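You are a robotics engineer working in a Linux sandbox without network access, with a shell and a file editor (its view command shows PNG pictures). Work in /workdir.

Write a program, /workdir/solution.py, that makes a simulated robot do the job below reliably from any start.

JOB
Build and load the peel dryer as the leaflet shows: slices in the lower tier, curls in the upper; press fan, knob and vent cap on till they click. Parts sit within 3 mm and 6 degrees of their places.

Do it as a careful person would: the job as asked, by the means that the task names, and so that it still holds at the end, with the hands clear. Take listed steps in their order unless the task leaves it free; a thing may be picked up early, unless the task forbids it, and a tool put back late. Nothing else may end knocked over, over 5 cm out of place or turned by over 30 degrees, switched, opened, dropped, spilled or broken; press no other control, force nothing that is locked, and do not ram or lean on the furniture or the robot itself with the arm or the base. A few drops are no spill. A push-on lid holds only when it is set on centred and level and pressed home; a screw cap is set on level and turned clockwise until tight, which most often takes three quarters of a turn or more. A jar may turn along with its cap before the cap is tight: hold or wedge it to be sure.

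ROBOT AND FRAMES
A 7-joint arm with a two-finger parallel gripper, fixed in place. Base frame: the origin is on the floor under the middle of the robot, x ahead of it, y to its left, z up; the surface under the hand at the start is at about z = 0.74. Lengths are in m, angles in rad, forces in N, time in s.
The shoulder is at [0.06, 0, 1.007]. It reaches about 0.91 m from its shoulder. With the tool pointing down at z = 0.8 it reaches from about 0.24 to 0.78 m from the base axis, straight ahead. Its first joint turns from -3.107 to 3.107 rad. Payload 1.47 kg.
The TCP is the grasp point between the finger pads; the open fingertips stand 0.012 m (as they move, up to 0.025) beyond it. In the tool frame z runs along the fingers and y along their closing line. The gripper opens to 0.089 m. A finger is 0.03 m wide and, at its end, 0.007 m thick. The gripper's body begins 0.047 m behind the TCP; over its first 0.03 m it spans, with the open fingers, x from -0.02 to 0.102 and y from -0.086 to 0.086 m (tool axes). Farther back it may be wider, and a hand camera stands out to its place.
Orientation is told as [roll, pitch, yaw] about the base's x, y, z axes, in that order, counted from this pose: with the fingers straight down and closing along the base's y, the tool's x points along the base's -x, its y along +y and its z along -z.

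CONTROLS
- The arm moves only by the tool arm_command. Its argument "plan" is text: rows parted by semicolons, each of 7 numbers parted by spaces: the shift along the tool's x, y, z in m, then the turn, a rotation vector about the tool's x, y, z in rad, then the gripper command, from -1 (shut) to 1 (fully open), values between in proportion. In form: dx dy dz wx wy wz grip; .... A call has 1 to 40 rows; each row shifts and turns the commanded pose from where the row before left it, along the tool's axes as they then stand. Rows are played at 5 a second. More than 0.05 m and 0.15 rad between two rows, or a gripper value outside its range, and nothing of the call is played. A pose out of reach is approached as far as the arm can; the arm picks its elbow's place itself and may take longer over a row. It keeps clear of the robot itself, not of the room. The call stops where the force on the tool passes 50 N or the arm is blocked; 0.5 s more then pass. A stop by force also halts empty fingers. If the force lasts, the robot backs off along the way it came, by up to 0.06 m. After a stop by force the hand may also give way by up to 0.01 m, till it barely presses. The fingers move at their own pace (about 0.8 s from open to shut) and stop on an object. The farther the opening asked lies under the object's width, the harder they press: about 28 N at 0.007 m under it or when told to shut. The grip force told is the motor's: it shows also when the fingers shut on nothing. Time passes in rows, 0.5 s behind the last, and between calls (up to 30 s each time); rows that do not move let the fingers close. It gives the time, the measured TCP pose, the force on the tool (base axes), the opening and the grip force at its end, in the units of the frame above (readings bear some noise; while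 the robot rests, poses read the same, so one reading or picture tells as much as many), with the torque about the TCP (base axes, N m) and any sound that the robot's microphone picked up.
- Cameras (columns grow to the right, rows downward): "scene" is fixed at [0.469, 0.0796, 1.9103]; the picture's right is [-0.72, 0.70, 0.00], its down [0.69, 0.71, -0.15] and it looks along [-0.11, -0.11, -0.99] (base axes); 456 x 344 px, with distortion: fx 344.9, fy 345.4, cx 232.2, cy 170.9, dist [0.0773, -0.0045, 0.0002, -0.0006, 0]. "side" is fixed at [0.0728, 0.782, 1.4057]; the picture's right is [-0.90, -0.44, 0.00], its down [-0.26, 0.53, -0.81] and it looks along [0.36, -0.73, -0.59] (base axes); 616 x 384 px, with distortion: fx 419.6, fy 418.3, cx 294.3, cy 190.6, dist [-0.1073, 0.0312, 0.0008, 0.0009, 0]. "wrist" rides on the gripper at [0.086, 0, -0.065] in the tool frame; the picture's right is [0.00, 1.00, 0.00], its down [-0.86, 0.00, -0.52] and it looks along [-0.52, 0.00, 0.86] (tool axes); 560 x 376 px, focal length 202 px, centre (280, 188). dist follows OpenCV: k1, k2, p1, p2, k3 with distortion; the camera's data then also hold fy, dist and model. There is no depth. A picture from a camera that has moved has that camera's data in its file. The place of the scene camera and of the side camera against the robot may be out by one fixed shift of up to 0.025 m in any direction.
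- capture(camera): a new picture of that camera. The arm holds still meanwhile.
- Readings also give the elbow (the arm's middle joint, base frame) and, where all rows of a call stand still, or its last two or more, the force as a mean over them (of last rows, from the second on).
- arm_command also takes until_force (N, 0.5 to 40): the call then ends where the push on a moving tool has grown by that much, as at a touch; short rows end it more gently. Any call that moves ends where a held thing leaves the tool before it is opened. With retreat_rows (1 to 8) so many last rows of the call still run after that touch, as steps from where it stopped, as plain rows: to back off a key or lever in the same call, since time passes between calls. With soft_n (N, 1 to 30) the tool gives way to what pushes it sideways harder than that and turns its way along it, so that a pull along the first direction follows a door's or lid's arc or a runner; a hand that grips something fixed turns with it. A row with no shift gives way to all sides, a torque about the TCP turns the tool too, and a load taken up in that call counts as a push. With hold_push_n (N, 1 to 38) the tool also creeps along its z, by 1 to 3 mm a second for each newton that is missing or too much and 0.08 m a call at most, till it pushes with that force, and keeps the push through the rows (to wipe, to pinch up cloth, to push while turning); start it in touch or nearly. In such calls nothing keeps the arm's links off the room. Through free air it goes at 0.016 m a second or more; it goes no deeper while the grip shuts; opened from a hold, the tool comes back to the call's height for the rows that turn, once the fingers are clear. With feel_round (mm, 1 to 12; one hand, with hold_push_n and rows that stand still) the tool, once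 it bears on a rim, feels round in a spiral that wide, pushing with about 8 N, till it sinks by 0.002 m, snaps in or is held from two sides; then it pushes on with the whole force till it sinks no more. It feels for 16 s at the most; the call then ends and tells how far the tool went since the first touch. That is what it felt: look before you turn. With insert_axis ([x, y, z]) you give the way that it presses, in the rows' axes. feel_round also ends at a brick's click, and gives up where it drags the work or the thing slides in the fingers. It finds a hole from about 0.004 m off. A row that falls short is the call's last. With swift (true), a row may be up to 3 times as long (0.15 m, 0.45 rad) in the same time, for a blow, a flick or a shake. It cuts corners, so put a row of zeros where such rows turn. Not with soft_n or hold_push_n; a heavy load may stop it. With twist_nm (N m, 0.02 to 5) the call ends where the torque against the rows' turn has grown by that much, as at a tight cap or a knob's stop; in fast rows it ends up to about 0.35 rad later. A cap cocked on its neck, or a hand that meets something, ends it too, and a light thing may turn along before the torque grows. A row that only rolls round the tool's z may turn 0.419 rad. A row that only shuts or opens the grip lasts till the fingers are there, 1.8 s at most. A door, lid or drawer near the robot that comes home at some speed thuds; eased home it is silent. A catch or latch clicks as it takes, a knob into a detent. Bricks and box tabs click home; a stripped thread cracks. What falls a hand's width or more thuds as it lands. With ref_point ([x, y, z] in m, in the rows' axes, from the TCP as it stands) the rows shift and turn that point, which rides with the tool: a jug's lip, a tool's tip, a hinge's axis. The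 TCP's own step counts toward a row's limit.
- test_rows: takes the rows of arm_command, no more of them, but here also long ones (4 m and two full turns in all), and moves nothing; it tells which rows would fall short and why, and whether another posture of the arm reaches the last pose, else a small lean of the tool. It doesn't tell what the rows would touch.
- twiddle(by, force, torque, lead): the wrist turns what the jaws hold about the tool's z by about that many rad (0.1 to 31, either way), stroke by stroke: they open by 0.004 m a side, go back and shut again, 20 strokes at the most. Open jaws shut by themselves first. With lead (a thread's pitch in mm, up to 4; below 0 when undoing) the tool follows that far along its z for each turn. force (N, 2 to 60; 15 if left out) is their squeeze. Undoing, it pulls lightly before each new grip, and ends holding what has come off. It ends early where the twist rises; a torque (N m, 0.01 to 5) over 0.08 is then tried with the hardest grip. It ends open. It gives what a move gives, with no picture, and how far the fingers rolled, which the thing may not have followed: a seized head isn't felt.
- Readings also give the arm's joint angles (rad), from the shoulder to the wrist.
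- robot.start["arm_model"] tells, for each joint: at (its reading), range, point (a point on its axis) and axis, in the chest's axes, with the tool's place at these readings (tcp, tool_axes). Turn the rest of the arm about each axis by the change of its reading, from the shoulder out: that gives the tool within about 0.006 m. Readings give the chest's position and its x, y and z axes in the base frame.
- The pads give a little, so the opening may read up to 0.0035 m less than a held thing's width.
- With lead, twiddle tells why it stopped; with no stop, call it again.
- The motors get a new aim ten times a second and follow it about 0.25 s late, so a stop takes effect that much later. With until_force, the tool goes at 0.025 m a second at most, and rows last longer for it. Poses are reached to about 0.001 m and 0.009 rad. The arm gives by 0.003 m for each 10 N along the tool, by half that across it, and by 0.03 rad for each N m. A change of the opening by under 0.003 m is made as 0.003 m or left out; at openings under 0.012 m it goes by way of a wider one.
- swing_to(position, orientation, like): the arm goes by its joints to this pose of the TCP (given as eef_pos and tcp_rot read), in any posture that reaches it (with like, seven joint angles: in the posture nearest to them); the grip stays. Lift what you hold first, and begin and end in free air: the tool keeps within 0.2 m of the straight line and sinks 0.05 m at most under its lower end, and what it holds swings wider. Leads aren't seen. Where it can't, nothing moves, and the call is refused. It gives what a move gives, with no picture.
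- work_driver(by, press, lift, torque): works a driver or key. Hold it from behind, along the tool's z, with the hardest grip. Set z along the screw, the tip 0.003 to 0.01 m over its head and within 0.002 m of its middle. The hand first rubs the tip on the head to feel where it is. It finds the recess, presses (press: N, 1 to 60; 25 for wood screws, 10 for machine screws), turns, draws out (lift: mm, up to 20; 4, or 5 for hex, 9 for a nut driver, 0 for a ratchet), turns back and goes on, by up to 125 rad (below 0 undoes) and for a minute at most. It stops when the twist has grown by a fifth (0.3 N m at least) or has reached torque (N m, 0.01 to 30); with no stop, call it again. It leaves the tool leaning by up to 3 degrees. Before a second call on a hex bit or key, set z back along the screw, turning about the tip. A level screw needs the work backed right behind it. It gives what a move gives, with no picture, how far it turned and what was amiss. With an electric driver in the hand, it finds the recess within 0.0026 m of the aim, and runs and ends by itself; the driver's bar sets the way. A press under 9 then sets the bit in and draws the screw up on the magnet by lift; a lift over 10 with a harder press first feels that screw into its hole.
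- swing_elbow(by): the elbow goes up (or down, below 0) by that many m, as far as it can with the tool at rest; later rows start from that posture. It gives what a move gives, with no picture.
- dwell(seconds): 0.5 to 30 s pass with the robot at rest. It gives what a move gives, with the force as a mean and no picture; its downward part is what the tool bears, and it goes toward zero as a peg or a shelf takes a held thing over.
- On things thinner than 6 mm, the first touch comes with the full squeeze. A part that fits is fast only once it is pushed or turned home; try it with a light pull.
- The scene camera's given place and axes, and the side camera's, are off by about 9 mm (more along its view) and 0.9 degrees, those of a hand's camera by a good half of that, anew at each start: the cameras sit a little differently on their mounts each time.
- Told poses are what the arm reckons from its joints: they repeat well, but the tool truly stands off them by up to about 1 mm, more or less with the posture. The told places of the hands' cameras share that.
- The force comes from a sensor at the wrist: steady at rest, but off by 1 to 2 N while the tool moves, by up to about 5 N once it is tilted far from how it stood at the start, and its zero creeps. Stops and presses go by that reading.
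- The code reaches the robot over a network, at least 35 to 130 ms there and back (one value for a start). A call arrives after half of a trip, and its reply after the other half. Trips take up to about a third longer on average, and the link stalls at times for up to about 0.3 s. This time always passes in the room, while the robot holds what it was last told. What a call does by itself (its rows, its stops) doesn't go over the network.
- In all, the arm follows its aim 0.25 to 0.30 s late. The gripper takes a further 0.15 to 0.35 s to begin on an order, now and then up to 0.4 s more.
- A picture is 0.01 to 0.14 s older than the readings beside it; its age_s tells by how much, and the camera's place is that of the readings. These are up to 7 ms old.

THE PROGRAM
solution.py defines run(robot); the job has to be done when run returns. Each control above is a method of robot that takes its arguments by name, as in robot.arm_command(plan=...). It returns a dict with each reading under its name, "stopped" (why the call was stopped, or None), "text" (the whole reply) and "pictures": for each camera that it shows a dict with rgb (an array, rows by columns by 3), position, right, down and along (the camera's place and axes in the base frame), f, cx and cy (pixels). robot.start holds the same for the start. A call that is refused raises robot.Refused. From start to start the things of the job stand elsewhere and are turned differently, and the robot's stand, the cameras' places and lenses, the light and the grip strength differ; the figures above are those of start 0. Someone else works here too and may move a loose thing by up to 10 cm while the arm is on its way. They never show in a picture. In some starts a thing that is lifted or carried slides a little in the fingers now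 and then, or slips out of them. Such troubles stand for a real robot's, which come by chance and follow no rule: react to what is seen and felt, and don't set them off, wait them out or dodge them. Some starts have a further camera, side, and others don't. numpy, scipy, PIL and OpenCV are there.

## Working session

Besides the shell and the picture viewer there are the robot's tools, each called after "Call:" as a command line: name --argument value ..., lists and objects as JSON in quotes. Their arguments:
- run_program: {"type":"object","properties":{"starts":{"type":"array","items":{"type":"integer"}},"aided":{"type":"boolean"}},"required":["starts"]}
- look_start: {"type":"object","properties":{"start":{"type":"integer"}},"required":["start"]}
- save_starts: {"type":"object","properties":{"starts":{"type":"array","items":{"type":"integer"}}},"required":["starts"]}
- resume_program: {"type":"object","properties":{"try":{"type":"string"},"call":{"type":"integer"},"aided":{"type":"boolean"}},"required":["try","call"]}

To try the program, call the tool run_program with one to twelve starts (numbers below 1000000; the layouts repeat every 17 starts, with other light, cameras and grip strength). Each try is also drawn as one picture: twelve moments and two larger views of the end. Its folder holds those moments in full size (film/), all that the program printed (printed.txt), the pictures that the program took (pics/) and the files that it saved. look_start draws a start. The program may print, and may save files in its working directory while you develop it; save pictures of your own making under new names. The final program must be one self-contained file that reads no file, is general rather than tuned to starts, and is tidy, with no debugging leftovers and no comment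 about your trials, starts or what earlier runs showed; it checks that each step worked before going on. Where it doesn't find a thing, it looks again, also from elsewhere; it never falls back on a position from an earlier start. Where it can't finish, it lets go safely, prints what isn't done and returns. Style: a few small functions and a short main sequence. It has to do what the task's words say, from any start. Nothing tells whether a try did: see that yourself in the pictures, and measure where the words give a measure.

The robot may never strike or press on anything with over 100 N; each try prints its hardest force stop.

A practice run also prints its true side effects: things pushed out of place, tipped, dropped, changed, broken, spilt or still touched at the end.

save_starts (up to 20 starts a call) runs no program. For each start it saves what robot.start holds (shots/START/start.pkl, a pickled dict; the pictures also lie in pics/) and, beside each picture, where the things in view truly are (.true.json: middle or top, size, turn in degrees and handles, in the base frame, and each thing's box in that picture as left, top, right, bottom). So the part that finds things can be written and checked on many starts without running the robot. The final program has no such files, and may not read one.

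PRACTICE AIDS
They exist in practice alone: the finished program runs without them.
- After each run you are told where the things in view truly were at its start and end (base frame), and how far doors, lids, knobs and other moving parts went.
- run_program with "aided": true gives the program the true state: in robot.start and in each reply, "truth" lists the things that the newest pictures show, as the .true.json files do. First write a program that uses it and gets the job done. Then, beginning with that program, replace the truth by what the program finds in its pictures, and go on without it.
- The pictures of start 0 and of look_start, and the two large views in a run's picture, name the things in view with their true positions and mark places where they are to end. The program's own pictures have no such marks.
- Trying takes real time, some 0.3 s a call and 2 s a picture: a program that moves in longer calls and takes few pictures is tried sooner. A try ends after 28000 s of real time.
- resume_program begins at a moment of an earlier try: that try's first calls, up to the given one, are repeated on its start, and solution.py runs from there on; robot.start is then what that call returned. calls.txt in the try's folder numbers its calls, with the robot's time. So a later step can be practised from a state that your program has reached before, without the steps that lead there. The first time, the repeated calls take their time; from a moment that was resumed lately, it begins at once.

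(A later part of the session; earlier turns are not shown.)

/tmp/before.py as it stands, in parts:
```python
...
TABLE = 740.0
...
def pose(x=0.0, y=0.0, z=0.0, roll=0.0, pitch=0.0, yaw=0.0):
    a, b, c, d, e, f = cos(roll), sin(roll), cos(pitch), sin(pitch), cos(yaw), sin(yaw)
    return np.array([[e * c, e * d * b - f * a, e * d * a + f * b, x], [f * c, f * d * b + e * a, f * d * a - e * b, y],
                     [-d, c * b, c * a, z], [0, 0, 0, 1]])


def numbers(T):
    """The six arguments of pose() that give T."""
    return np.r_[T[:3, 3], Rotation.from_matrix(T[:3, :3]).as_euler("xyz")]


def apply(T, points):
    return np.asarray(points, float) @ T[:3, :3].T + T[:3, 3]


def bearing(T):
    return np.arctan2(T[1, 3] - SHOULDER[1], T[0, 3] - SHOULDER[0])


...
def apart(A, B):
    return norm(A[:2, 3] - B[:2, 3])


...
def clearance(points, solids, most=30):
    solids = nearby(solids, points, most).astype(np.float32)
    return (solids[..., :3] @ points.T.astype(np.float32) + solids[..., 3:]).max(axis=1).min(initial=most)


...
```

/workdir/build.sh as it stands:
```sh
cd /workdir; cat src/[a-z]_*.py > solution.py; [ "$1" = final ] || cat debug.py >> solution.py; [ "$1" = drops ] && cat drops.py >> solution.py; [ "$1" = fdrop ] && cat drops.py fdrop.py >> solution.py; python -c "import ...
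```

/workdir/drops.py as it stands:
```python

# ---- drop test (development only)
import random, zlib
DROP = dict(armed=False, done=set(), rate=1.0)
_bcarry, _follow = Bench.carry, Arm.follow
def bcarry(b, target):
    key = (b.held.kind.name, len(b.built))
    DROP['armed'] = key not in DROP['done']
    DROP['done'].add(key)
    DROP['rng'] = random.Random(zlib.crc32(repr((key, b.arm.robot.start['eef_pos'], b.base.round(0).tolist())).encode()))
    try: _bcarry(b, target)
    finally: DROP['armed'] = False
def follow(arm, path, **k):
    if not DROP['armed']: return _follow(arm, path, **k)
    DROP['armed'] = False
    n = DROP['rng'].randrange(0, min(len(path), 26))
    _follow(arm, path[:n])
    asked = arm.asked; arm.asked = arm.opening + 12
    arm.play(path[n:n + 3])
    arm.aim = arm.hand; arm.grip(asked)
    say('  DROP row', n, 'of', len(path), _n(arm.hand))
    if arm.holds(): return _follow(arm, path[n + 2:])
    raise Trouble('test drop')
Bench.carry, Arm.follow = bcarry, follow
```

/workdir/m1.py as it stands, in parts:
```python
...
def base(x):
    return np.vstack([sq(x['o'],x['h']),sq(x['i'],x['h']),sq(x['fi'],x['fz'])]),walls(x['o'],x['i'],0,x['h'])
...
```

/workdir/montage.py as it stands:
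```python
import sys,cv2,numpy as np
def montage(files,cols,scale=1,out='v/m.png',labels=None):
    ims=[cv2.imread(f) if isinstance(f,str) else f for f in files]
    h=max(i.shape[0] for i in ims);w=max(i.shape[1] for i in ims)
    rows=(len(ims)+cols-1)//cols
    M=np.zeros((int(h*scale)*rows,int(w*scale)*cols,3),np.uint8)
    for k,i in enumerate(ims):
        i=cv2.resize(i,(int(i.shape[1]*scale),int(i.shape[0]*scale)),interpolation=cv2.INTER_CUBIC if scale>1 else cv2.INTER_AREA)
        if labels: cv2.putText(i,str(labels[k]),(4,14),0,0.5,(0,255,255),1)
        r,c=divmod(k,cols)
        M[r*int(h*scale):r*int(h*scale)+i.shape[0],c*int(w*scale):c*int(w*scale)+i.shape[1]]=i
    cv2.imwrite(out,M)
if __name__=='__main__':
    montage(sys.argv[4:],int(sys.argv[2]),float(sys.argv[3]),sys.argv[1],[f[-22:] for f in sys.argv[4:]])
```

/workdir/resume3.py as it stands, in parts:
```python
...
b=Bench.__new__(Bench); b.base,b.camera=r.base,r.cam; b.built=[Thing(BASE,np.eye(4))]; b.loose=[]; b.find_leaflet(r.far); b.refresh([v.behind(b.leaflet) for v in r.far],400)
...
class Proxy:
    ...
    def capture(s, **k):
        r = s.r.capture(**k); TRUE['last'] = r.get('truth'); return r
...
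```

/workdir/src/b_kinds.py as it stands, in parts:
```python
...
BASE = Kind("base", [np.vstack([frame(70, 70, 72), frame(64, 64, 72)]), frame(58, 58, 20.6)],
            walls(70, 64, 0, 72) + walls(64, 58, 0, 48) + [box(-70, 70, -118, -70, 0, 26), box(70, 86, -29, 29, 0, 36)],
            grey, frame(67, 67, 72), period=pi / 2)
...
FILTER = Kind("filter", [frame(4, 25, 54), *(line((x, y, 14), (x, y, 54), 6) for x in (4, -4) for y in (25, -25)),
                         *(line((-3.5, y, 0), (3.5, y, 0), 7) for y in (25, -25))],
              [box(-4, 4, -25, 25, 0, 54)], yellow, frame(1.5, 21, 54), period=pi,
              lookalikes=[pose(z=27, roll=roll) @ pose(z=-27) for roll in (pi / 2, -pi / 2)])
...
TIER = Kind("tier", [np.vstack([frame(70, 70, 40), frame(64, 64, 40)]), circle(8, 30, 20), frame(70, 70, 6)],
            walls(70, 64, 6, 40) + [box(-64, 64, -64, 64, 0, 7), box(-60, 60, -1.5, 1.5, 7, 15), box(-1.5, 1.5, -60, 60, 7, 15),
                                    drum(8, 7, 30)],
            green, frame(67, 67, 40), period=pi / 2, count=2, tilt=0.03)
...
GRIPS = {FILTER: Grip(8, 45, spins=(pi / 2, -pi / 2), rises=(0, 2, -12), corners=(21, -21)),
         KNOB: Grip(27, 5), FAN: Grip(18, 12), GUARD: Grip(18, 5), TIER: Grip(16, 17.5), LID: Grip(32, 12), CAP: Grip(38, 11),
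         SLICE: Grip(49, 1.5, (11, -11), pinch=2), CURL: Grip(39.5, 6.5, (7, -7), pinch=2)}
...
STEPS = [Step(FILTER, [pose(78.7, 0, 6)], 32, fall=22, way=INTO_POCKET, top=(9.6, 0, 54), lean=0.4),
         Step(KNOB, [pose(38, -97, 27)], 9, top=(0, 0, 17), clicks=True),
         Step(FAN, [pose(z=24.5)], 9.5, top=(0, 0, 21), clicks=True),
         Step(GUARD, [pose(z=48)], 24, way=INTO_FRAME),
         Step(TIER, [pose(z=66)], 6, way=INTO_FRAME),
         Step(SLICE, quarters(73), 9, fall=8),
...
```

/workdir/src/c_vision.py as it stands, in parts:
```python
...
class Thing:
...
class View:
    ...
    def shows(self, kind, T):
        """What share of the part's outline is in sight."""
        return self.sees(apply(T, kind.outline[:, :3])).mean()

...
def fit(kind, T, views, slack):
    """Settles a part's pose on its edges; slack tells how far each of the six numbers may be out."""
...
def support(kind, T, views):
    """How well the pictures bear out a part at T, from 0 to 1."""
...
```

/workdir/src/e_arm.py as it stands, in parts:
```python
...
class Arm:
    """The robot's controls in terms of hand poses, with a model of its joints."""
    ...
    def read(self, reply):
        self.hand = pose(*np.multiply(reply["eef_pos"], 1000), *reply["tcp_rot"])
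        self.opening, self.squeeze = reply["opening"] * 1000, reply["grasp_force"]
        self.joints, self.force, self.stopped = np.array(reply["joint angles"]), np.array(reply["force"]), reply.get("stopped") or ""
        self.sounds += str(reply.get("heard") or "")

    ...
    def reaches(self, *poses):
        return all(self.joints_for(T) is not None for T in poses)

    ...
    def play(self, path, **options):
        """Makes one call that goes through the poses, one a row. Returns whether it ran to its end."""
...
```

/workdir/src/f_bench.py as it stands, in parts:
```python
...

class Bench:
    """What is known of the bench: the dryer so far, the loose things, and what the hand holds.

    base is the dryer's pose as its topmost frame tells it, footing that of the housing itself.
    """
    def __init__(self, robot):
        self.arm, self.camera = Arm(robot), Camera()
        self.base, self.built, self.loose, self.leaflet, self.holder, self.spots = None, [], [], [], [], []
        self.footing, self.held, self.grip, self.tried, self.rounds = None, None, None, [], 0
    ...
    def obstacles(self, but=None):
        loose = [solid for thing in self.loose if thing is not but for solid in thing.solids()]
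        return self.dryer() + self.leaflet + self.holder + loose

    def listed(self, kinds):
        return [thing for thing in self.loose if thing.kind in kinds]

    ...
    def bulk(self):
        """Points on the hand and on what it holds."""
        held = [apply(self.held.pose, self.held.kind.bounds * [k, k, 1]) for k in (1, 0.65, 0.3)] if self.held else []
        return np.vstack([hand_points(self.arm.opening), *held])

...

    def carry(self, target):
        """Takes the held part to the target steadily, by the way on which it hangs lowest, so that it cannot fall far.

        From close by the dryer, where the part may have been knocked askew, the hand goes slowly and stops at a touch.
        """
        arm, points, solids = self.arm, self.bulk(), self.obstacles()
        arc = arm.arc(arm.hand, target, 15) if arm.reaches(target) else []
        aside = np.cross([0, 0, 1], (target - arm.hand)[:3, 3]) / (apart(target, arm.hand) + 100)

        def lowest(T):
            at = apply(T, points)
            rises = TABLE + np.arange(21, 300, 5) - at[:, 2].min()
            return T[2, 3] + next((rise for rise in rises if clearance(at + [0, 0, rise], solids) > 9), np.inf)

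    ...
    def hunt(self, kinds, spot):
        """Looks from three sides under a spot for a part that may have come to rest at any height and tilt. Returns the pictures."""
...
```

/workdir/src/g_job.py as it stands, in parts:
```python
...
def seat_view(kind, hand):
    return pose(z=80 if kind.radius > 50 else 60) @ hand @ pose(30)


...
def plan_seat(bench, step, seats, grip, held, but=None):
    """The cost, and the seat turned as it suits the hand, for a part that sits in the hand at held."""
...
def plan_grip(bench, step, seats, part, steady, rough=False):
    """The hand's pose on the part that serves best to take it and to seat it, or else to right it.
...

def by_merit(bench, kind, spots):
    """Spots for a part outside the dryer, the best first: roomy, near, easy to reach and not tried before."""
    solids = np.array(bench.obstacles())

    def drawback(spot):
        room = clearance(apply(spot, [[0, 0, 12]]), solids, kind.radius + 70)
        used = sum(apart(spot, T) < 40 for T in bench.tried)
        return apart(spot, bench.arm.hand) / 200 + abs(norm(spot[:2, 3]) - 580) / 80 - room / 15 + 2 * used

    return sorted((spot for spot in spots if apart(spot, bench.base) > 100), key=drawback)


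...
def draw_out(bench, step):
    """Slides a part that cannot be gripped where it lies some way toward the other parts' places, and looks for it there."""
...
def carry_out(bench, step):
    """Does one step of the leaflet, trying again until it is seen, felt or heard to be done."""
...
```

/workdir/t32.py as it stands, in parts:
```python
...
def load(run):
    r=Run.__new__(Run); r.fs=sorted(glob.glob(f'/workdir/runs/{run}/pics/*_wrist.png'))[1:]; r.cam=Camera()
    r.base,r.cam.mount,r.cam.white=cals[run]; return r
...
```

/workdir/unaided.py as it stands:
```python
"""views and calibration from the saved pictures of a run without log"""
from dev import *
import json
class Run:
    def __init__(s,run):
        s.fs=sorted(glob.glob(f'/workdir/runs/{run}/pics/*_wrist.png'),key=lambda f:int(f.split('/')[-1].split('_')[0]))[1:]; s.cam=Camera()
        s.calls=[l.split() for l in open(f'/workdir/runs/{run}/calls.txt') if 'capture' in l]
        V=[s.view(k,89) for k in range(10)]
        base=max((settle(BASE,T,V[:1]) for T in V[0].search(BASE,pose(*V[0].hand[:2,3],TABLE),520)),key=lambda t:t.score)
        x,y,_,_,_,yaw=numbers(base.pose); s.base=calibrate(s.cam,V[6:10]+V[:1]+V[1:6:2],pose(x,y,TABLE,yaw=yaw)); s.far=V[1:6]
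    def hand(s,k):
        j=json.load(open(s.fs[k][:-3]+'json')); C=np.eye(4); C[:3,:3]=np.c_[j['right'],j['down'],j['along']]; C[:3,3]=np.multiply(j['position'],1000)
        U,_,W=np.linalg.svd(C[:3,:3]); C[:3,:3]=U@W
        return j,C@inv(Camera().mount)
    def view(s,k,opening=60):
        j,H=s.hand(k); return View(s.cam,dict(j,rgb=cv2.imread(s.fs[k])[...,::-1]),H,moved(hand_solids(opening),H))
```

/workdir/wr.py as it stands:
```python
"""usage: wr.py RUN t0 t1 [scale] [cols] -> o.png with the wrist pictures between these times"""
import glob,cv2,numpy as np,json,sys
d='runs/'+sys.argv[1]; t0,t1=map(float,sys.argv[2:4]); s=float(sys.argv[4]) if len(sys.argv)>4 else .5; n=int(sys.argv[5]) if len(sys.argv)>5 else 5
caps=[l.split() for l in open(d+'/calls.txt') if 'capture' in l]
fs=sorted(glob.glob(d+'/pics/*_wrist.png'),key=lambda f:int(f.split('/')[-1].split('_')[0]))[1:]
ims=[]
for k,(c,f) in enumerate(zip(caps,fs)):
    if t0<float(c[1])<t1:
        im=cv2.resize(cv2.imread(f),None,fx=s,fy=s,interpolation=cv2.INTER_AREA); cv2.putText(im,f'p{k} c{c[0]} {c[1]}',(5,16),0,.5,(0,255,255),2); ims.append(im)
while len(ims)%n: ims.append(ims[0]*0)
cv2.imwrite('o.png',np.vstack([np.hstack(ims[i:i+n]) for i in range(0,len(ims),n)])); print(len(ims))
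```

```bash
cd /workdir && cat > t53.py <<'E'
from unaided import *
r=Run('085_start262'); end=pose(499,322,TABLE,yaw=radians(-37)); 
for k in range(9,40):
    v=r.view(k,40); H=r.hand(k)[1]; out=[]
    for T in (r.base,end):
        if v.shows(BASE,T)>.3:
            F=fit(BASE,T,[v],[3,3,.7,.002,.002,.03]); out.append(f'{support(BASE,F,[v]):.2f} off {apart(F,T):.1f}')
        else: out.append('-')
    print(k,r.calls[k][:2],numbers(H)[:3].round(),'start:',out[0],'| end:',out[1])
E
timeout 400 python t53.py; awk '$2>148 && $2<300 {printf "%s:%s:%s ", $1,$2,substr($4,1,3)}' runs/085_start262/calls.txt
```

```text
9 ['31', '36.5'] [464. 402. 930.] start: 0.86 off 0.1 | end: -0.02 off 3.1
10 ['34', '71.0'] [713.  86. 970.] start: - | end: 0.17 off 1.0
11 ['38', '76.5'] [748. 123. 864.] start: - | end: -
12 ['46', '93.2'] [477. 322. 900.] start: 0.79 off 0.1 | end: -0.09 off 0.7
13 ['49', '96.9'] [497. 345. 863.] start: 0.76 off 0.3 | end: -0.06 off 0.6
14 ['88', '167.2'] [700. 198. 830.] start: - | end: -
15 ['92', '173.3'] [780. 278. 801.] start: - | end: -
16 ['100', '193.1'] [390. 269. 836.] start: 0.81 off 0.5 | end: -0.10 off 0.9
17 ['103', '195.9'] [398. 287. 822.] start: 0.83 off 0.5 | end: -0.09 off 0.5
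18 ['132', '244.5'] [526. 262. 935.] start: 0.82 off 0.3 | end: 0.00 off 0.7
19 ['136', '250.2'] [570. 288. 831.] start: - | end: 0.03 off 0.2
20 ['144', '264.0'] [406. 392. 862.] start: 0.70 off 0.2 | end: -0.05 off 0.6
21 ['147', '267.8'] [436. 395. 826.] start: 0.70 off 0.3 | end: -0.08 off 0.4
22 ['175', '315.0'] [133. 335. 979.] start: - | end: -
23 ['179', '320.1'] [171. 368. 824.] start: - | end: -
24 ['187', '337.3'] [417. 372. 899.] start: 0.44 off 0.0 | end: 0.05 off 1.0
25 ['190', '341.3'] [437. 396. 856.] start: 0.30 off 0.5 | end: -0.05 off 1.2
26 ['197', '352.7'] [437. 395. 838.] start: 0.60 off 0.2 | end: 0.01 off 1.3
27 ['200', '361.5'] [436. 396. 820.] start: 0.47 off 0.3 | end: 0.01 off 0.7
28 ['206', '368.3'] [402. 359. 938.] start: 0.65 off 0.3 | end: -0.00 off 1.2
29 ['209', '370.7'] [461. 421. 907.] start: 0.61 off 0.5 | end: -0.07 off 1.2
30 ['212', '374.4'] [268. 481. 990.] start: 0.58 off 0.3 | end: 0.01 off 0.2
31 ['216', '380.0'] [303. 516. 836.] start: - | end: -
32 ['230', '405.2'] [ 410.  386. 1003.] start: 0.08 off 2.0 | end: 0.63 off 1.4
33 ['233', '409.5'] [ 411.  387. 1004.] start: 0.06 off 2.0 | end: 0.73 off 1.2
34 ['236', '413.7'] [ 411.  387. 1003.] start: 0.06 off 1.3 | end: 0.57 off 1.4
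35 ['239', '429.4'] [402. 359. 956.] start: 0.03 off 0.1 | end: 0.67 off 1.0
36 ['242', '431.6'] [461. 421. 926.] start: 0.10 off 0.8 | end: 0.62 off 1.3
37 ['245', '437.8'] [ 58. 519. 990.] start: - | end: -
38 ['249', '443.4'] [ 75. 566. 836.] start: - | end: -
39 ['257', '461.9'] [417. 373. 928.] start: -0.00 off 0.5 | end: 0.23 off 1.2
78:148.8:arm 79:150.0:arm 80:151.2:arm 81:152.1:arm 82:153.1:arm 83:156.2:arm 84:158.4:arm 85:160.4:arm 86:166.2:swi 87:167.2:dwe 88:167.2:cap 89:169.8:arm 90:172.2:swi 91:173.3:dwe 92:173.3:cap 93:175.6:swi 94:179.1:arm 95:181.4:arm 96:182.6:arm 97:190.9:arm 98:192.0:swi 99:193.1:dwe 100:193.1:cap 101:194.8:arm 102:195.8:dwe 103:195.9:cap 104:197.8:arm 105:202.4:arm 106:204.2:arm 107:204.9:arm 108:206.5:arm 109:208.1:arm 110:209.4:arm 111:211.0:arm 112:214.3:swi 113:217.3:arm 114:220.9:arm 115:221.9:arm 116:222.9:arm 117:223.8:arm 118:224.8:arm 119:225.7:arm 120:226.7:arm 121:227.9:arm 122:229.0:arm 123:230.2:arm 124:231.3:arm 125:232.5:arm 126:233.7:arm 127:236.4:arm 128:239.4:arm 129:241.3:arm 130:243.4:swi 131:244.4:dwe 132:244.5:cap 133:248.0:arm 134:249.1:swi 135:250.2:dwe 136:250.2:cap 137:251.2:swi 138:254.8:arm 139:256.4:arm 140:257.5:arm 141:262.2:arm 142:262.9:swi 143:264.0:dwe 144:264.0:cap 145:266.7:arm 146:267.7:dwe 147:267.8:cap 148:269.7:arm 149:272.9:arm 150:276.9:arm 151:278.8:arm 152:279.6:arm 153:281.2:arm 154:282.9:arm 155:284.3:arm 156:286.1:arm 157:287.7:swi 158:290.7:arm 159:294.6:arm 160:295.5:arm 161:296.5:arm 162:297.6:arm 163:298.6:arm 164:299.6:arm 
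```

```bash
cd /workdir && awk '$2>366 && $2<440 {printf "%s:%s:%s ", $1,$2,substr($4,1,3)}' runs/085_start262/calls.txt; echo; ls runs/085_start262/film; python wr.py 085_start262 366 433 0.55 3; cat leaf085.txt
```

```text
203:366.1:arm 204:367.2:swi 205:368.3:dwe 206:368.3:cap 207:369.6:swi 208:370.6:dwe 209:370.7:cap 210:373.3:swi 211:374.4:dwe 212:374.4:cap 213:377.7:arm 214:378.9:swi 215:379.9:dwe 216:380.0:cap 217:380.9:swi 218:384.3:arm 219:386.4:arm 220:387.5:arm 221:392.6:arm 222:393.6:dwe 223:395.3:arm 224:396.3:dwe 225:397.9:arm 226:399.6:arm 227:401.0:arm 228:404.2:swi 229:405.2:dwe 230:405.2:cap 231:408.4:swi 232:409.4:dwe 233:409.5:cap 234:412.6:swi 235:413.6:dwe 236:413.7:cap 237:428.3:swi 238:429.3:dwe 239:429.4:cap 240:430.5:swi 241:431.5:dwe 242:431.6:cap 243:436.7:swi 244:437.8:dwe 245:437.8:cap 
00_0s.png
01_70s.png
02_113s.png
03_160s.png
04_226s.png
05_318s.png
06_451s.png
07_625s.png
08_875s.png
09_1033s.png
10_1216s.png
11_1382s.png
9
```

View /workdir/o.png

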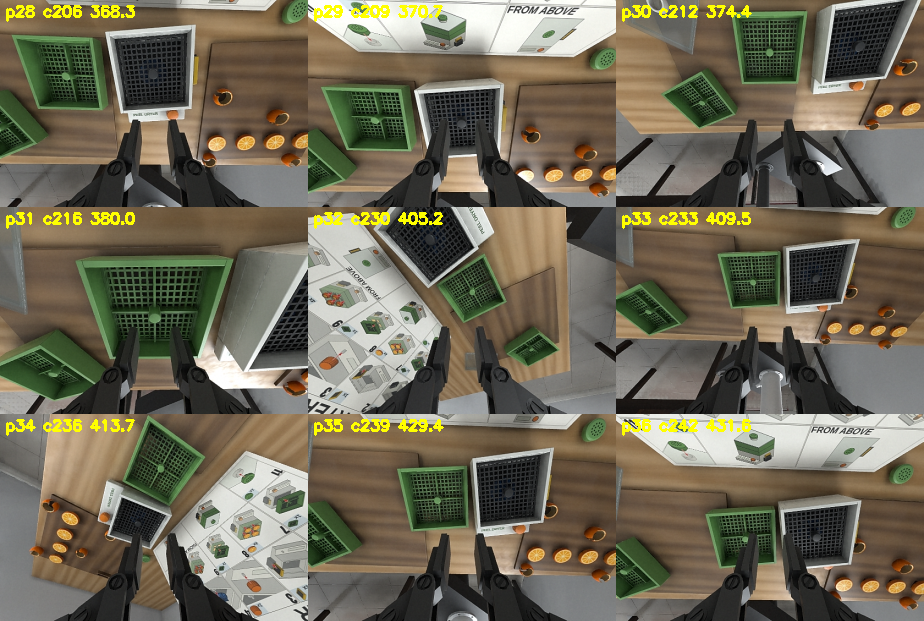

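```bash
cd /workdir
cat > solution.py <<'E'
def run(robot):
    print(robot.start["text"][:700])
E
```

```text
(no output)
```

Call:
resume_program --try "085_start262" --call 221

```text
start 262: the program ran to its end; ended at 393 s after 0 calls; force stops 0; side effects: none; picture: runs/087_start262/film.png
truly, at the start (base frame, m): peel dryer base middle [0.428, 0.373, 0.776], turned -40.0 degrees; air filter middle [0.749, 0.122, 0.775], turned -42.0 degrees; fan guard middle [0.172, 0.368, 0.756], turned 130.0 degrees; drying tier middle [0.075, 0.567, 0.768], turned 159.0 degrees; mandarin slice middle [0.429, 0.136, 0.759], turned -42.0 degrees; mandarin slice middle [0.489, 0.082, 0.759], turned -42.0 degrees; mandarin slice middle [0.548, 0.028, 0.759], turned -42.0 degrees; mandarin slice middle [0.607, -0.026, 0.759], turned -42.0 degrees; drying tier middle [0.304, 0.517, 0.768], turned -46.0 degrees; peel curl middle [0.515, 0.24, 0.759], turned -77.0 degrees; peel curl middle [0.588, 0.095, 0.759], turned 7.0 degrees; peel curl middle [0.556, -0.076, 0.759], turned 66.0 degrees; peel curl middle [0.38, 0.098, 0.759], turned -54.0 degrees; dryer lid middle [0.217, 0.735, 0.757], turned 108.0 degrees; fan middle [0.571, 0.288, 0.758], turned -42.0 degrees; vent cap middle [0.709, 0.288, 0.75], turned 103.0 degrees
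truly, at the end (base frame, m): peel dryer base middle [0.491, 0.298, 0.776], turned -37.0 degrees; air filter middle [0.562, 0.275, 0.773], turned -37.0 degrees; fan guard middle [0.498, 0.323, 0.796], turned 143.0 degrees; drying tier middle [0.075, 0.567, 0.768], turned 159.0 degrees; mandarin slice middle [0.459, 0.103, 0.759], turned -47.0 degrees; mandarin slice middle [0.514, 0.045, 0.759], turned -47.0 degrees; mandarin slice middle [0.568, -0.014, 0.759], turned -47.0 degrees; mandarin slice middle [0.623, -0.072, 0.759], turned -47.0 degrees; drying tier middle [0.378, 0.409, 0.775], turned -41.0 degrees; peel curl middle [0.553, 0.2, 0.759], turned -81.0 degrees; peel curl middle [0.613, 0.05, 0.759], turned 2.0 degrees; peel curl middle [0.567, -0.118, 0.759], turned 61.0 degrees; peel curl middle [0.407, 0.07, 0.759], turned -59.0 degrees; dryer lid middle [0.217, 0.735, 0.757], turned 108.0 degrees; fan middle [0.499, 0.322, 0.775], turned -65.0 degrees; vent cap middle [0.709, 0.288, 0.75], turned 103.0 degrees
time: 392.6
eef_pos: [0.411, 0.3869, 0.9052]
tcp_rot: [-0.002, 0.004, -2.28]
force: [0.0, 0.6, 0.3]
torque: [-0.1, 0.02, 0.01]
opening: 0.0076
grasp_force: 0.0
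joint angles: [0.885, 0.232, -0.054, 1.934, 0.017, 0.972, -0.04]
elbow: [0.137, 0.09, 1.28]
joints allow a turn about the tool's z of: [3.142, -3.142]
chest position: [-0.0, -0.0002, 1.0072]
chest axes: [[1.0, 0.0, 0.0], [0.0, 1.0, 0.0], [0.0, 0.0, 1.0]]
stopped in row 21: the held thing left the tool; the commanded pose is now the measured one
```

```bash
cd /workdir
cat > x3.py <<'E'
def main(b):
    arm=b.arm; step=STEPS[4]
    def show(tag):
        r=arm.robot.capture(camera='scene'); r2=arm.robot.capture(camera='wrist')
        for t in (r2.get('truth') or [])+(r.get('truth') or []):
            if ('tier' in t['name'] and t['middle'][0]>.2) or 'base' in t['name']: print(tag,numbers(arm.hand)[:3].round(),arm.opening,arm.force,{k:v for k,v in t.items() if k not in('box','size','handles')})
    tier=min(b.listed([TIER]),key=lambda t:apart(t.pose,arm.hand)); b.loose.remove(tier)
    b.held,b.grip=Thing(TIER,inv(arm.hand)@pose(z=10)@tier.pose),GRIPS[TIER]; arm.asked=8
    seat=plan_seat(b,step,step.seats,b.grip,b.held.pose)[1]
    got=[]; arm.follow=lambda path,**o:(got.append((path,o)),True)[1]; b.travel=lambda T:None
    b.carry(seat_view(TIER,b.base@seat@inv(b.held.pose)))
    path,o=got[0]; print(o,[(numbers(T@b.held.pose)[:3].round().tolist(),round(float(clearance(apply(T,b.bulk()),b.obstacles())))) for T in path])
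    arm.play(path[:6]); show('row6'); arm.play(path[6:9]); show('row9')
E
timeout 400 python resume3.py 085_start262 4 x3.py; cat leaf085.txt
```

```text
255 found 0.98 in 4s end: 5 views, support 1.00, moved 0 mm 0.5 deg
256 found 0.96 in 4s end: 7 views, support 0.98, moved 0 mm 0.1 deg
257 found 0.96 in 4s end: 8 views, support 0.92, moved 0 mm 0.1 deg
258 found 0.98 in 4s end: 9 views, support 0.97, moved 1 mm 0.1 deg
259 found 0.94 in 4s end: 2 views, support 0.77, moved 2 mm 0.1 deg
260 found 0.95 in 4s end: 10 views, support 0.96, moved 0 mm 0.2 deg
261 found 0.98 in 4s end: 13 views, support 0.97, moved 0 mm 0.0 deg
262 found 0.99 in 4s end: 9 views, support 1.01, moved 1 mm 0.3 deg
263 found 0.96 in 5s end: 11 views, support 0.88, moved 1 mm 0.7 deg
264 found 0.97 in 5s end: 13 views, support 0.99, moved 0 mm 0.1 deg
265 found 0.99 in 5s end: 9 views, support 0.99, moved 0 mm 0.1 deg
266 found 0.96 in 5s end: 8 views, support 0.96, moved 1 mm 0.1 deg
```

Call:
resume_program --try "085_start262" --call 220 --aided true

```text
start 262: the program ran to its end; ended at 391 s after 4 calls; force stops 0; side effects: dryer tray1 is still touched; picture: runs/088_start262/film.png
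truly, at the start (base frame, m): peel dryer base middle [0.428, 0.373, 0.776], turned -40.0 degrees; air filter middle [0.749, 0.122, 0.775], turned -42.0 degrees; fan guard middle [0.172, 0.368, 0.756], turned 130.0 degrees; drying tier middle [0.075, 0.567, 0.768], turned 159.0 degrees; mandarin slice middle [0.429, 0.136, 0.759], turned -42.0 degrees; mandarin slice middle [0.489, 0.082, 0.759], turned -42.0 degrees; mandarin slice middle [0.548, 0.028, 0.759], turned -42.0 degrees; mandarin slice middle [0.607, -0.026, 0.759], turned -42.0 degrees; drying tier middle [0.304, 0.517, 0.768], turned -46.0 degrees; peel curl middle [0.515, 0.24, 0.759], turned -77.0 degrees; peel curl middle [0.588, 0.095, 0.759], turned 7.0 degrees; peel curl middle [0.556, -0.076, 0.759], turned 66.0 degrees; peel curl middle [0.38, 0.098, 0.759], turned -54.0 degrees; dryer lid middle [0.217, 0.735, 0.757], turned 108.0 degrees; fan middle [0.571, 0.288, 0.758], turned -42.0 degrees; vent cap middle [0.709, 0.288, 0.75], turned 103.0 degrees
truly, at the end (base frame, m): peel dryer base middle [0.428, 0.373, 0.776], turned -40.0 degrees; air filter middle [0.497, 0.346, 0.773], turned -40.0 degrees; fan guard middle [0.437, 0.396, 0.796], turned 140.0 degrees; drying tier middle [0.075, 0.567, 0.768], turned 159.0 degrees; mandarin slice middle [0.429, 0.136, 0.759], turned -42.0 degrees; mandarin slice middle [0.489, 0.082, 0.759], turned -42.0 degrees; mandarin slice middle [0.548, 0.028, 0.759], turned -42.0 degrees; mandarin slice middle [0.607, -0.026, 0.759], turned -42.0 degrees; drying tier middle [0.295, 0.494, 0.837], turned -45.0 degrees; peel curl middle [0.515, 0.24, 0.759], turned -77.0 degrees; peel curl middle [0.587, 0.095, 0.759], turned 7.0 degrees; peel curl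 middle [0.556, -0.076, 0.759], turned 66.0 degrees; peel curl middle [0.38, 0.098, 0.759], turned -54.0 degrees; dryer lid middle [0.217, 0.735, 0.757], turned 108.0 degrees; fan middle [0.437, 0.396, 0.775], turned -68.0 degrees; vent cap middle [0.709, 0.288, 0.75], turned 103.0 degrees
{} [([303.0, 516.0, 775.0], 30), ([303.0, 516.0, 792.0], 30), ([303.0, 516.0, 809.0], 30), ([303.0, 516.0, 826.0], 30), ([298.0, 505.0, 826.0], 30), ([294.0, 494.0, 826.0], 28), ([289.0, 483.0, 826.0], 24), ([285.0, 472.0, 826.0], 21), ([281.0, 462.0, 826.0], 17), ([277.0, 451.0, 826.0], 14), ([274.0, 441.0, 826.0], 14), ([271.0, 432.0, 826.0], 14), ([267.0, 414.0, 826.0], 14), ([266.0, 398.0, 826.0], 14), ([268.0, 385.0, 826.0], 14), ([274.0, 375.0, 821.0], 9), ([283.0, 367.0, 821.0], 9), ([295.0, 362.0, 821.0], 9), ([310.0, 360.0, 821.0], 9), ([328.0, 359.0, 821.0], 9), ([338.0, 360.0, 821.0], 9), ([349.0, 361.0, 821.0], 9), ([360.0, 362.0, 821.0], 9), ([371.0, 364.0, 821.0], 9), ([376.0, 365.0, 837.0], 25), ([382.0, 366.0, 854.0], 30), ([388.0, 367.0, 870.0], 30), ([394.0, 368.0, 886.0], 30), ([405.0, 370.0, 886.0], 30), ([417.0, 373.0, 886.0], 30), ([417.0, 373.0, 886.0], 30)]
row6 [294. 494. 868.] 15.8 [ 0.1  0.3 -0.8] {'name': 'peel dryer base', 'centre': [0.428, 0.373, 0.776], 'yaw': -40.0, 'tilt': 0, 'foot_top_z': [0.74, 0.812]}
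Traceback (most recent call last):
  File "solution.py", line 1642, in run
    try: main(b)
         ~~~~^^^
  File "solution.py", line 1657, in main
    arm.play(path[:6]); show('row6'); arm.play(path[6:9]); show('row9')
                        ~~~~^^^^^^^^
  File "solution.py", line 1650, in show
    if ('tier' in t['name'] and t['middle'][0]>.2) or 'base' in t['name']: print(tag,numbers(arm.hand)[:3].round(),arm.opening,arm.force,{k:v for k,v in t.items() if k not in('box','size','handles')})
                                ~^^^^^^^^^^
KeyError: 'middle'
```

```bash
cd /workdir
python - <<'E'
import glob
f=[p for p in glob.glob('src/*.py') if 'def carry(' in open(p).read()][0]
s=open(f).read()
a='''clearance(at + [0, 0, rise], solids) > 9), np.inf)'''
assert s.count(a)==1; s=s.replace(a,'''clearance(at + [0, 0, rise - SAG], solids) > 9), np.inf)''')
a='''        From close by the dryer, where'''
assert s.count(a)==1; s=s.replace(a,'''        The way leaves room for the part to slide down in the fingers by SAG.
        From close by the dryer, where''')
a='''class Bench:'''
assert s.count(a)==1; s=s.replace(a,'''SAG = 14


class Bench:''')
open(f,'w').write(s)
E
grep -n -B4 -A3 "^SAG" src/*.py; python wr.py 085_start263 68 420 0.42 5; python - <<'E'
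from unaided import *
r=Run('085_start263')
for k,c in enumerate(r.calls):
    if 68<float(c[1])<420: n=numbers(r.hand(k)[1]); print(k,c[0],n[:3].round().tolist(),np.degrees(n[3:]).round().tolist(),end='; ')
E
```

```text
src/f_bench.py-1-
src/f_bench.py-2-
src/f_bench.py-3-# ---------------------------------------------------------------- the bench
src/f_bench.py-4-
src/f_bench.py:5:SAG = 14
src/f_bench.py-6-
src/f_bench.py-7-
src/f_bench.py-8-class Bench:
40
10 34 [829.0, 80.0, 952.0] [-0.0, -44.0, 45.0]; 11 38 [855.0, 104.0, 841.0] [-0.0, -44.0, 45.0]; 12 51 [771.0, 153.0, 882.0] [-15.0, -9.0, 73.0]; 13 54 [771.0, 153.0, 882.0] [0.0, 17.0, -168.0]; 14 57 [771.0, 153.0, 881.0] [15.0, -8.0, -49.0]; 15 60 [562.0, 292.0, 896.0] [-0.0, 11.0, -142.0]; 16 63 [629.0, 344.0, 866.0] [-0.0, 11.0, -142.0]; 17 66 [797.0, 141.0, 966.0] [-0.0, -27.0, 60.0]; 18 70 [798.0, 143.0, 850.0] [-0.0, -27.0, 60.0]; 19 84 [735.0, 91.0, 883.0] [-15.0, -9.0, 69.0]; 20 87 [735.0, 91.0, 883.0] [-0.0, 17.0, -172.0]; 21 90 [735.0, 91.0, 883.0] [15.0, -9.0, -53.0]; 22 93 [562.0, 291.0, 897.0] [-0.0, 12.0, -142.0]; 23 96 [629.0, 344.0, 866.0] [-0.0, 12.0, -142.0]; 24 99 [431.0, 87.0, 1087.0] [0.0, 0.0, -168.0]; 25 102 [591.0, 186.0, 1087.0] [-0.0, 35.0, -163.0]; 26 105 [392.0, 371.0, 1087.0] [-0.0, 35.0, -137.0]; 27 108 [218.0, 580.0, 1087.0] [-0.0, 35.0, -111.0]; 28 111 [111.0, 426.0, 1087.0] [-0.0, -0.0, -104.0]; 29 114 [601.0, 323.0, 926.0] [-0.0, -0.0, 90.0]; 30 117 [601.0, 322.0, 927.0] [-0.0, 0.0, -149.0]; 31 120 [601.0, 323.0, 927.0] [0.0, 0.0, -29.0]; 32 123 [735.0, 93.0, 908.0] [-15.0, -9.0, 69.0]; 33 126 [735.0, 93.0, 908.0] [-0.0, 17.0, -172.0]; 34 129 [736.0, 93.0, 908.0] [15.0, -9.0, -53.0]; 35 139 [717.0, 116.0, 899.0] [-0.0, -0.0, 70.0]; 36 142 [717.0, 116.0, 900.0] [-0.0, -0.0, -170.0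]; 37 145 [717.0, 116.0, 900.0] [0.0, 0.0, -50.0]; 38 148 [629.0, 101.0, 900.0] [0.0, 20.0, -180.0]; 39 152 [721.0, 101.0, 816.0] [-0.0, -27.0, -0.0]; 40 168 [460.0, 221.0, 879.0] [0.0, -0.0, 89.0]; 41 171 [459.0, 220.0, 879.0] [0.0, -0.0, -151.0]; 42 174 [460.0, 221.0, 879.0] [0.0, -0.0, -31.0]; 43 177 [562.0, 292.0, 896.0] [-0.0, 12.0, -142.0]; 44 180 [628.0, 344.0, 866.0] [-0.0, 12.0, -142.0]; 45 183 [410.0, 222.0, 962.0] [-0.0, 0.0, 180.0]; 46 187 [459.0, 220.0, 856.0] [-0.0, -0.0, 179.0]; 
```

View /workdir/o.png

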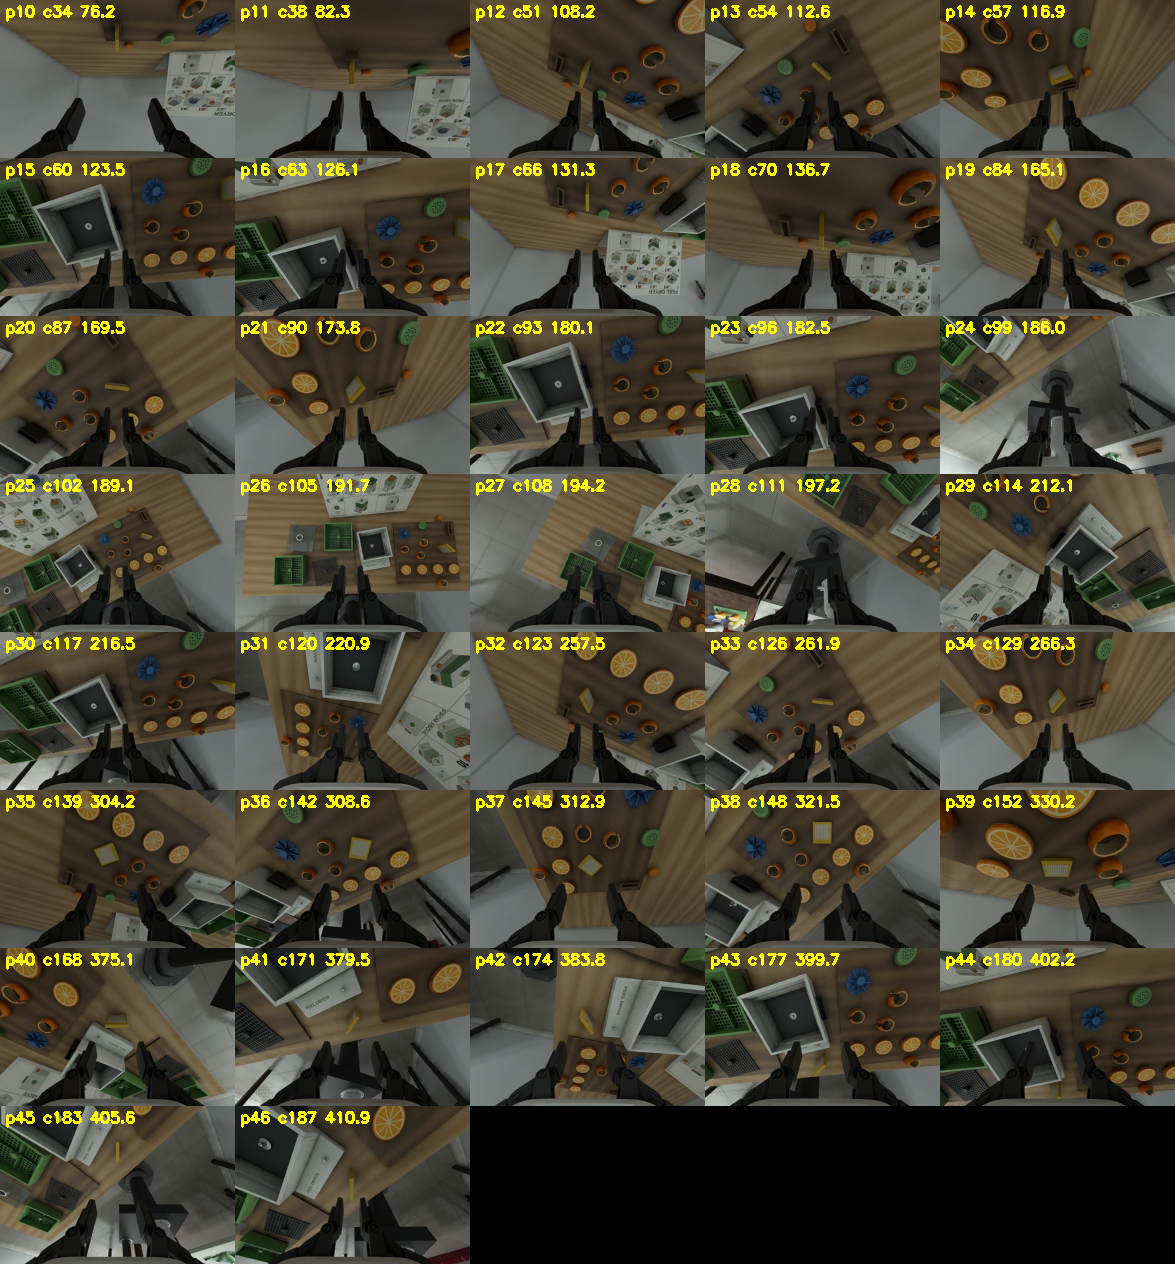

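```bash
cd /workdir && python - <<'E'
import glob
f=[p for p in glob.glob('src/*.py') if 'def by_merit(' in open(p).read()][0]
s=open(f).read()
a='''        return apart(spot, bench.arm.hand) / 200 + abs(norm(spot[:2, 3]) - 580) / 80 - room / 15 + 2 * used
'''
b='''        far = not bench.arm.reaches(pose(*spot[:2, 3], TABLE + 200, yaw=bearing(spot) + pi))
        return apart(spot, bench.arm.hand) / 200 + abs(norm(spot[:2, 3]) - 580) / 80 - room / 15 + 2 * used + 5 * far
'''
assert s.count(a)==1; s=s.replace(a,b)
a='roomy, near, easy to reach and not tried before.'
assert s.count(a)==1; s=s.replace(a,'roomy, near, within reach from straight above and not tried before.')
open(f,'w').write(s)
E
sh build.sh; python - <<'E'
from dev import *
class Rb: start=pickle.load(open('shots/243/start.pkl','rb'))
a=Arm(Rb()); print([r for r in range(200,900,20) if a.reaches(pose(r,0,TABLE+200,yaw=pi))])
E
cat > x3.py <<'E'
def main(b):
    carry_out(b, STEPS[0])
E
timeout 400 python resume3.py 085_start263 0 x3.py; awk '$2>405 && $2<520 {printf "%s:%s:%s ", $1,$2,substr($4,1,3)}' runs/085_start263/calls.txt
```

```text
[360, 380, 400, 420, 440, 460, 480, 500, 520, 540, 560, 580, 600, 620, 640, 660, 680, 700, 720, 740]
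182:405.5:dwe 183:405.6:cap 184:408.4:arm 185:409.7:swi 186:410.8:dwe 187:410.9:cap 188:411.9:swi 189:415.3:arm 190:417.2:arm 191:418.5:arm 192:425.5:arm 193:426.5:dwe 194:427.8:arm 195:428.9:dwe 196:430.7:arm 197:432.3:arm 198:433.7:arm 199:437.3:swi 200:438.4:dwe 201:438.5:cap 202:441.6:swi 203:442.7:dwe 204:442.8:cap 205:446.0:swi 206:447.1:dwe 207:447.2:cap 208:480.3:swi 209:481.4:dwe 210:481.4:cap 211:482.9:swi 212:484.0:dwe 213:484.1:cap 214:486.7:swi 215:487.8:dwe 216:487.9:cap 217:489.7:swi 218:490.8:dwe 219:490.9:cap 220:492.4:swi 221:493.5:dwe 222:493.6:cap 223:495.1:swi 224:496.2:dwe 225:496.3:cap 226:498.1:swi 227:499.2:dwe 228:499.2:cap 229:514.3:swi 230:515.4:dwe 231:515.5:cap 232:518.7:swi 233:519.8:dwe 234:519.9:cap 
```

Call:
resume_program --try "085_start263" --call 31

```text
start 263: the program ran to its end; ended at 269 s after 120 calls; force stops 0; side effects: none; picture: runs/089_start263/film.png
truly, at the start (base frame, m): peel dryer base middle [0.531, 0.344, 0.776], turned -36.0 degrees; air filter middle [0.883, 0.132, 0.775], turned -45.0 degrees; fan guard middle [0.278, 0.452, 0.756], turned -35.0 degrees; drying tier middle [0.168, 0.581, 0.768], turned -44.0 degrees; mandarin slice middle [0.565, 0.161, 0.759], turned -45.0 degrees; mandarin slice middle [0.622, 0.104, 0.759], turned -45.0 degrees; mandarin slice middle [0.678, 0.047, 0.759], turned -45.0 degrees; mandarin slice middle [0.735, -0.009, 0.759], turned -45.0 degrees; drying tier middle [0.45, 0.523, 0.768], turned -45.0 degrees; peel curl middle [0.64, 0.235, 0.759], turned -45.0 degrees; peel curl middle [0.672, 0.157, 0.759], turned -54.0 degrees; peel curl middle [0.642, -0.014, 0.759], turned 37.0 degrees; peel curl middle [0.733, 0.188, 0.759],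 turned -81.0 degrees; dryer lid middle [0.312, 0.668, 0.759], turned 127.0 degrees; fan middle [0.703, 0.288, 0.758], turned 168.0 degrees; vent cap middle [0.796, 0.25, 0.758], turned -4.0 degrees
truly, at the end (base frame, m): peel dryer base middle [0.531, 0.344, 0.776], turned -36.0 degrees; air filter middle [0.601, 0.322, 0.773], turned -36.0 degrees; fan guard middle [0.278, 0.452, 0.756], turned -35.0 degrees; drying tier middle [0.168, 0.581, 0.768], turned -44.0 degrees; mandarin slice middle [0.565, 0.161, 0.759], turned -45.0 degrees; mandarin slice middle [0.622, 0.104, 0.759], turned -45.0 degrees; mandarin slice middle [0.678, 0.047, 0.759], turned -45.0 degrees; mandarin slice middle [0.735, -0.009, 0.759], turned -45.0 degrees; drying tier middle [0.45, 0.523, 0.768], turned -45.0 degrees; peel curl middle [0.64, 0.235, 0.759], turned -45.0 degrees; peel curl middle [0.672, 0.157, 0.759], turned -54.0 degrees; peel curl middle [0.642, -0.014, 0.759], turned 37.0 degrees; peel curl middle [0.733, 0.188, 0.759], turned -81.0 degrees; dryer lid middle [0.312, 0.668, 0.759], turned 127.0 degrees; fan middle [0.703, 0.288, 0.758], turned 168.0 degrees; vent cap middle [0.796, 0.25, 0.758], turned -4.0 degrees
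Trying again: the filter has to be set down and gripped anew.
Trying again: the filter has to be set down and gripped anew.
```

```bash
cd /workdir && grep -v "^      \|    pic\|loose" runs/089_start263/log.txt | cut -c1-170 | head -40
```

```text
STEP filter
  take call 0
    grip plan [0.0, -8.0, 61.2, 0.0, -44.0, 90.0] part [882.5, 133.6, 748.6, -0.0, -0.0, -45.2] cpu 0.3
    grip plan [0.0, -8.0, 61.2, 0.0, -44.0, 90.0] part [882.5, 133.0, 748.1, 0.0, -0.0, -44.8] cpu 0.3
    grip plan [0.0, -8.0, 61.2, -0.0, -44.0, 90.0] part [883.0, 133.3, 747.8, -0.0, 0.0, -44.6] cpu 0.3
  seat_part call 11
   !! seat_part the filter has to be set down and gripped anew
  recover call 11
    rest [460.3, 211.9, 822.5, -0.0, -44.0, 90.0] part tilt 0
  let_go call 15
    hunt [710.0, 100.2, 790.9] [('fallen filter', [721.0, 113.4, 747.3, 0.0, 0.0, 154.1], 0.94)] TRUE []
    track base [-0.2, 0.5, 0.3, -0.0, 0.0, -0.1] 0.89
  take call 33
    grip plan [25.9, 0.0, 28.0, -0.0, 50.0, -0.0] part [721.0, 113.4, 747.3, 0.0, 0.0, 154.1] cpu 0.5
    grip plan [25.9, 0.0, 28.0, -0.0, 50.0, -0.0] part [721.0, 113.4, 747.3, 0.0, 0.0, 154.1] cpu 0.6
    grip plan [25.9, 0.0, 28.0, -0.0, 50.0, -0.0] part [720.7, 113.6, 746.6, 0.0, -0.0, 154.0] cpu 0.6
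  seat_part call 44
   !! seat_part the filter has to be set down and gripped anew
  recover call 44
    rest [460.2, 196.1, 813.5, -0.1, -40.0, 90.1] part tilt 0
  let_go call 48
    hunt [459.8, 218.2, 750.1] [('filter', [459.8, 217.7, 739.7, -0.0, -0.0, 89.9], 0.69)] TRUE []
    track base [0.0, -0.3, -0.2, -0.0, -0.0, 0.0] 0.9
  take call 66
    grip plan [0.0, -0.0, 71.8, 0.0, -0.0, 90.0] part [459.8, 217.7, 739.7, -0.0, -0.0, 89.9] cpu 0.2
    grip plan [-0.0, -0.0, 71.8, 0.0, 0.0, -90.0] part [459.6, 217.5, 739.8, -0.0, 0.0, -90.6] cpu 0.2
    grip plan [0.0, 0.0, 71.8, 0.0, 0.0, -90.0] part [459.4, 217.5, 739.4, 0.0, -0.0, -90.6] cpu 0.1
  seat_part call 77
    held [0.0, 0.0, 0.0] [0.0, 0.0, 0.0] 1.0 open 8.1 28.0 true 
    track base [-0.0, 0.4, 0.0, -0.0, 0.0, -0.1] 0.86
    held [0.0, 0.0, 0.0] [0.0, 0.0, 0.0] 1.0 open 8.1 28.6 true 
    track base [0.1, -0.0, 0.3, 0.0, -0.0, -0.0] 0.9
    lower 0 True [0.8, -0.8, 21.6, 0.1, 0.3, 0.1]
  let_go call 95
  press_home call 98
  pressed True  max 5.8
```

```bash
cd /workdir && grep -n -B8 -A10 "rest \[460.3" runs/089_start263/log.txt | cut -c1-200
cat > x3.py <<'E'
def main(b):
    step=STEPS[0]; b.loose=[t for t in b.loose if t.kind is not FILTER]
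    b.hunt(step.forms, pose(592,283,800))
    for part in b.listed(step.forms):
        try: print(part.kind.name, numbers(part.pose).round(2), part.score, numbers(plan_grip(b, step, step.seats, part, 0, rough=True)).round(2))
        except Trouble as t: print(part.kind.name, numbers(part.pose).round(2), part.score, t)
    draw_out(b, step)
E
timeout 400 python resume3.py 085_start263 0 x3.py
```

```text
7-    grip plan [0.0, -8.0, 61.2, 0.0, -44.0, 90.0] part [882.5, 133.0, 748.1, 0.0, -0.0, -44.8] cpu 0.3
8-    pic 1 call 7 t 53.6 [855.5, 105.1, 841.7, 0.0, -43.9, 45.1]
9-    grip plan [0.0, -8.0, 61.2, -0.0, -44.0, 90.0] part [883.0, 133.3, 747.8, -0.0, 0.0, -44.6] cpu 0.3
10-      move (2.5,) {'until_force': 5} True left [-0.1, 0.4, 0.1] F [0.0, -0.7, 0.1]
11-      grip 0.0 -> 8.1 27.7
12-  seat_part call 11
13-   !! seat_part the filter has to be set down and gripped anew
14-  recover call 11
15:    rest [460.3, 211.9, 822.5, -0.0, -44.0, 90.0] part tilt 0
16-      heard None stopped stopped in row 18: the held thing left the tool; the commanded pose is now the measured one [-0.2, -1.3, -0.4] [0.18, -0.04, 0.03]
17-      grip -3.1 -> 0.0 22.5
18-  let_go call 15
19-      grip 17 -> 16.8 0.0
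20-    pic 2 call 21 t 77.1 [710.3, 100.7, 921.0, 0.0, -0.3, 68.4]
21-    pic 3 call 24 t 81.4 [710.2, 100.2, 920.6, 0.0, -0.1, -171.4]
22-    pic 4 call 27 t 85.8 [710.8, 100.4, 921.0, 0.1, -0.1, -51.0]
23-    hunt [710.0, 100.2, 790.9] [('fallen filter', [721.0, 113.4, 747.3, 0.0, 0.0, 154.1], 0.94)] TRUE []
24-    pic 5 call 30 t 94.2 [561.9, 292.3, 895.9, -0.1, 11.7, -142.2]
25-    pic 6 call 33 t 96.7 [629.3, 344.5, 866.2, -0.1, 11.7, -142.2]
```

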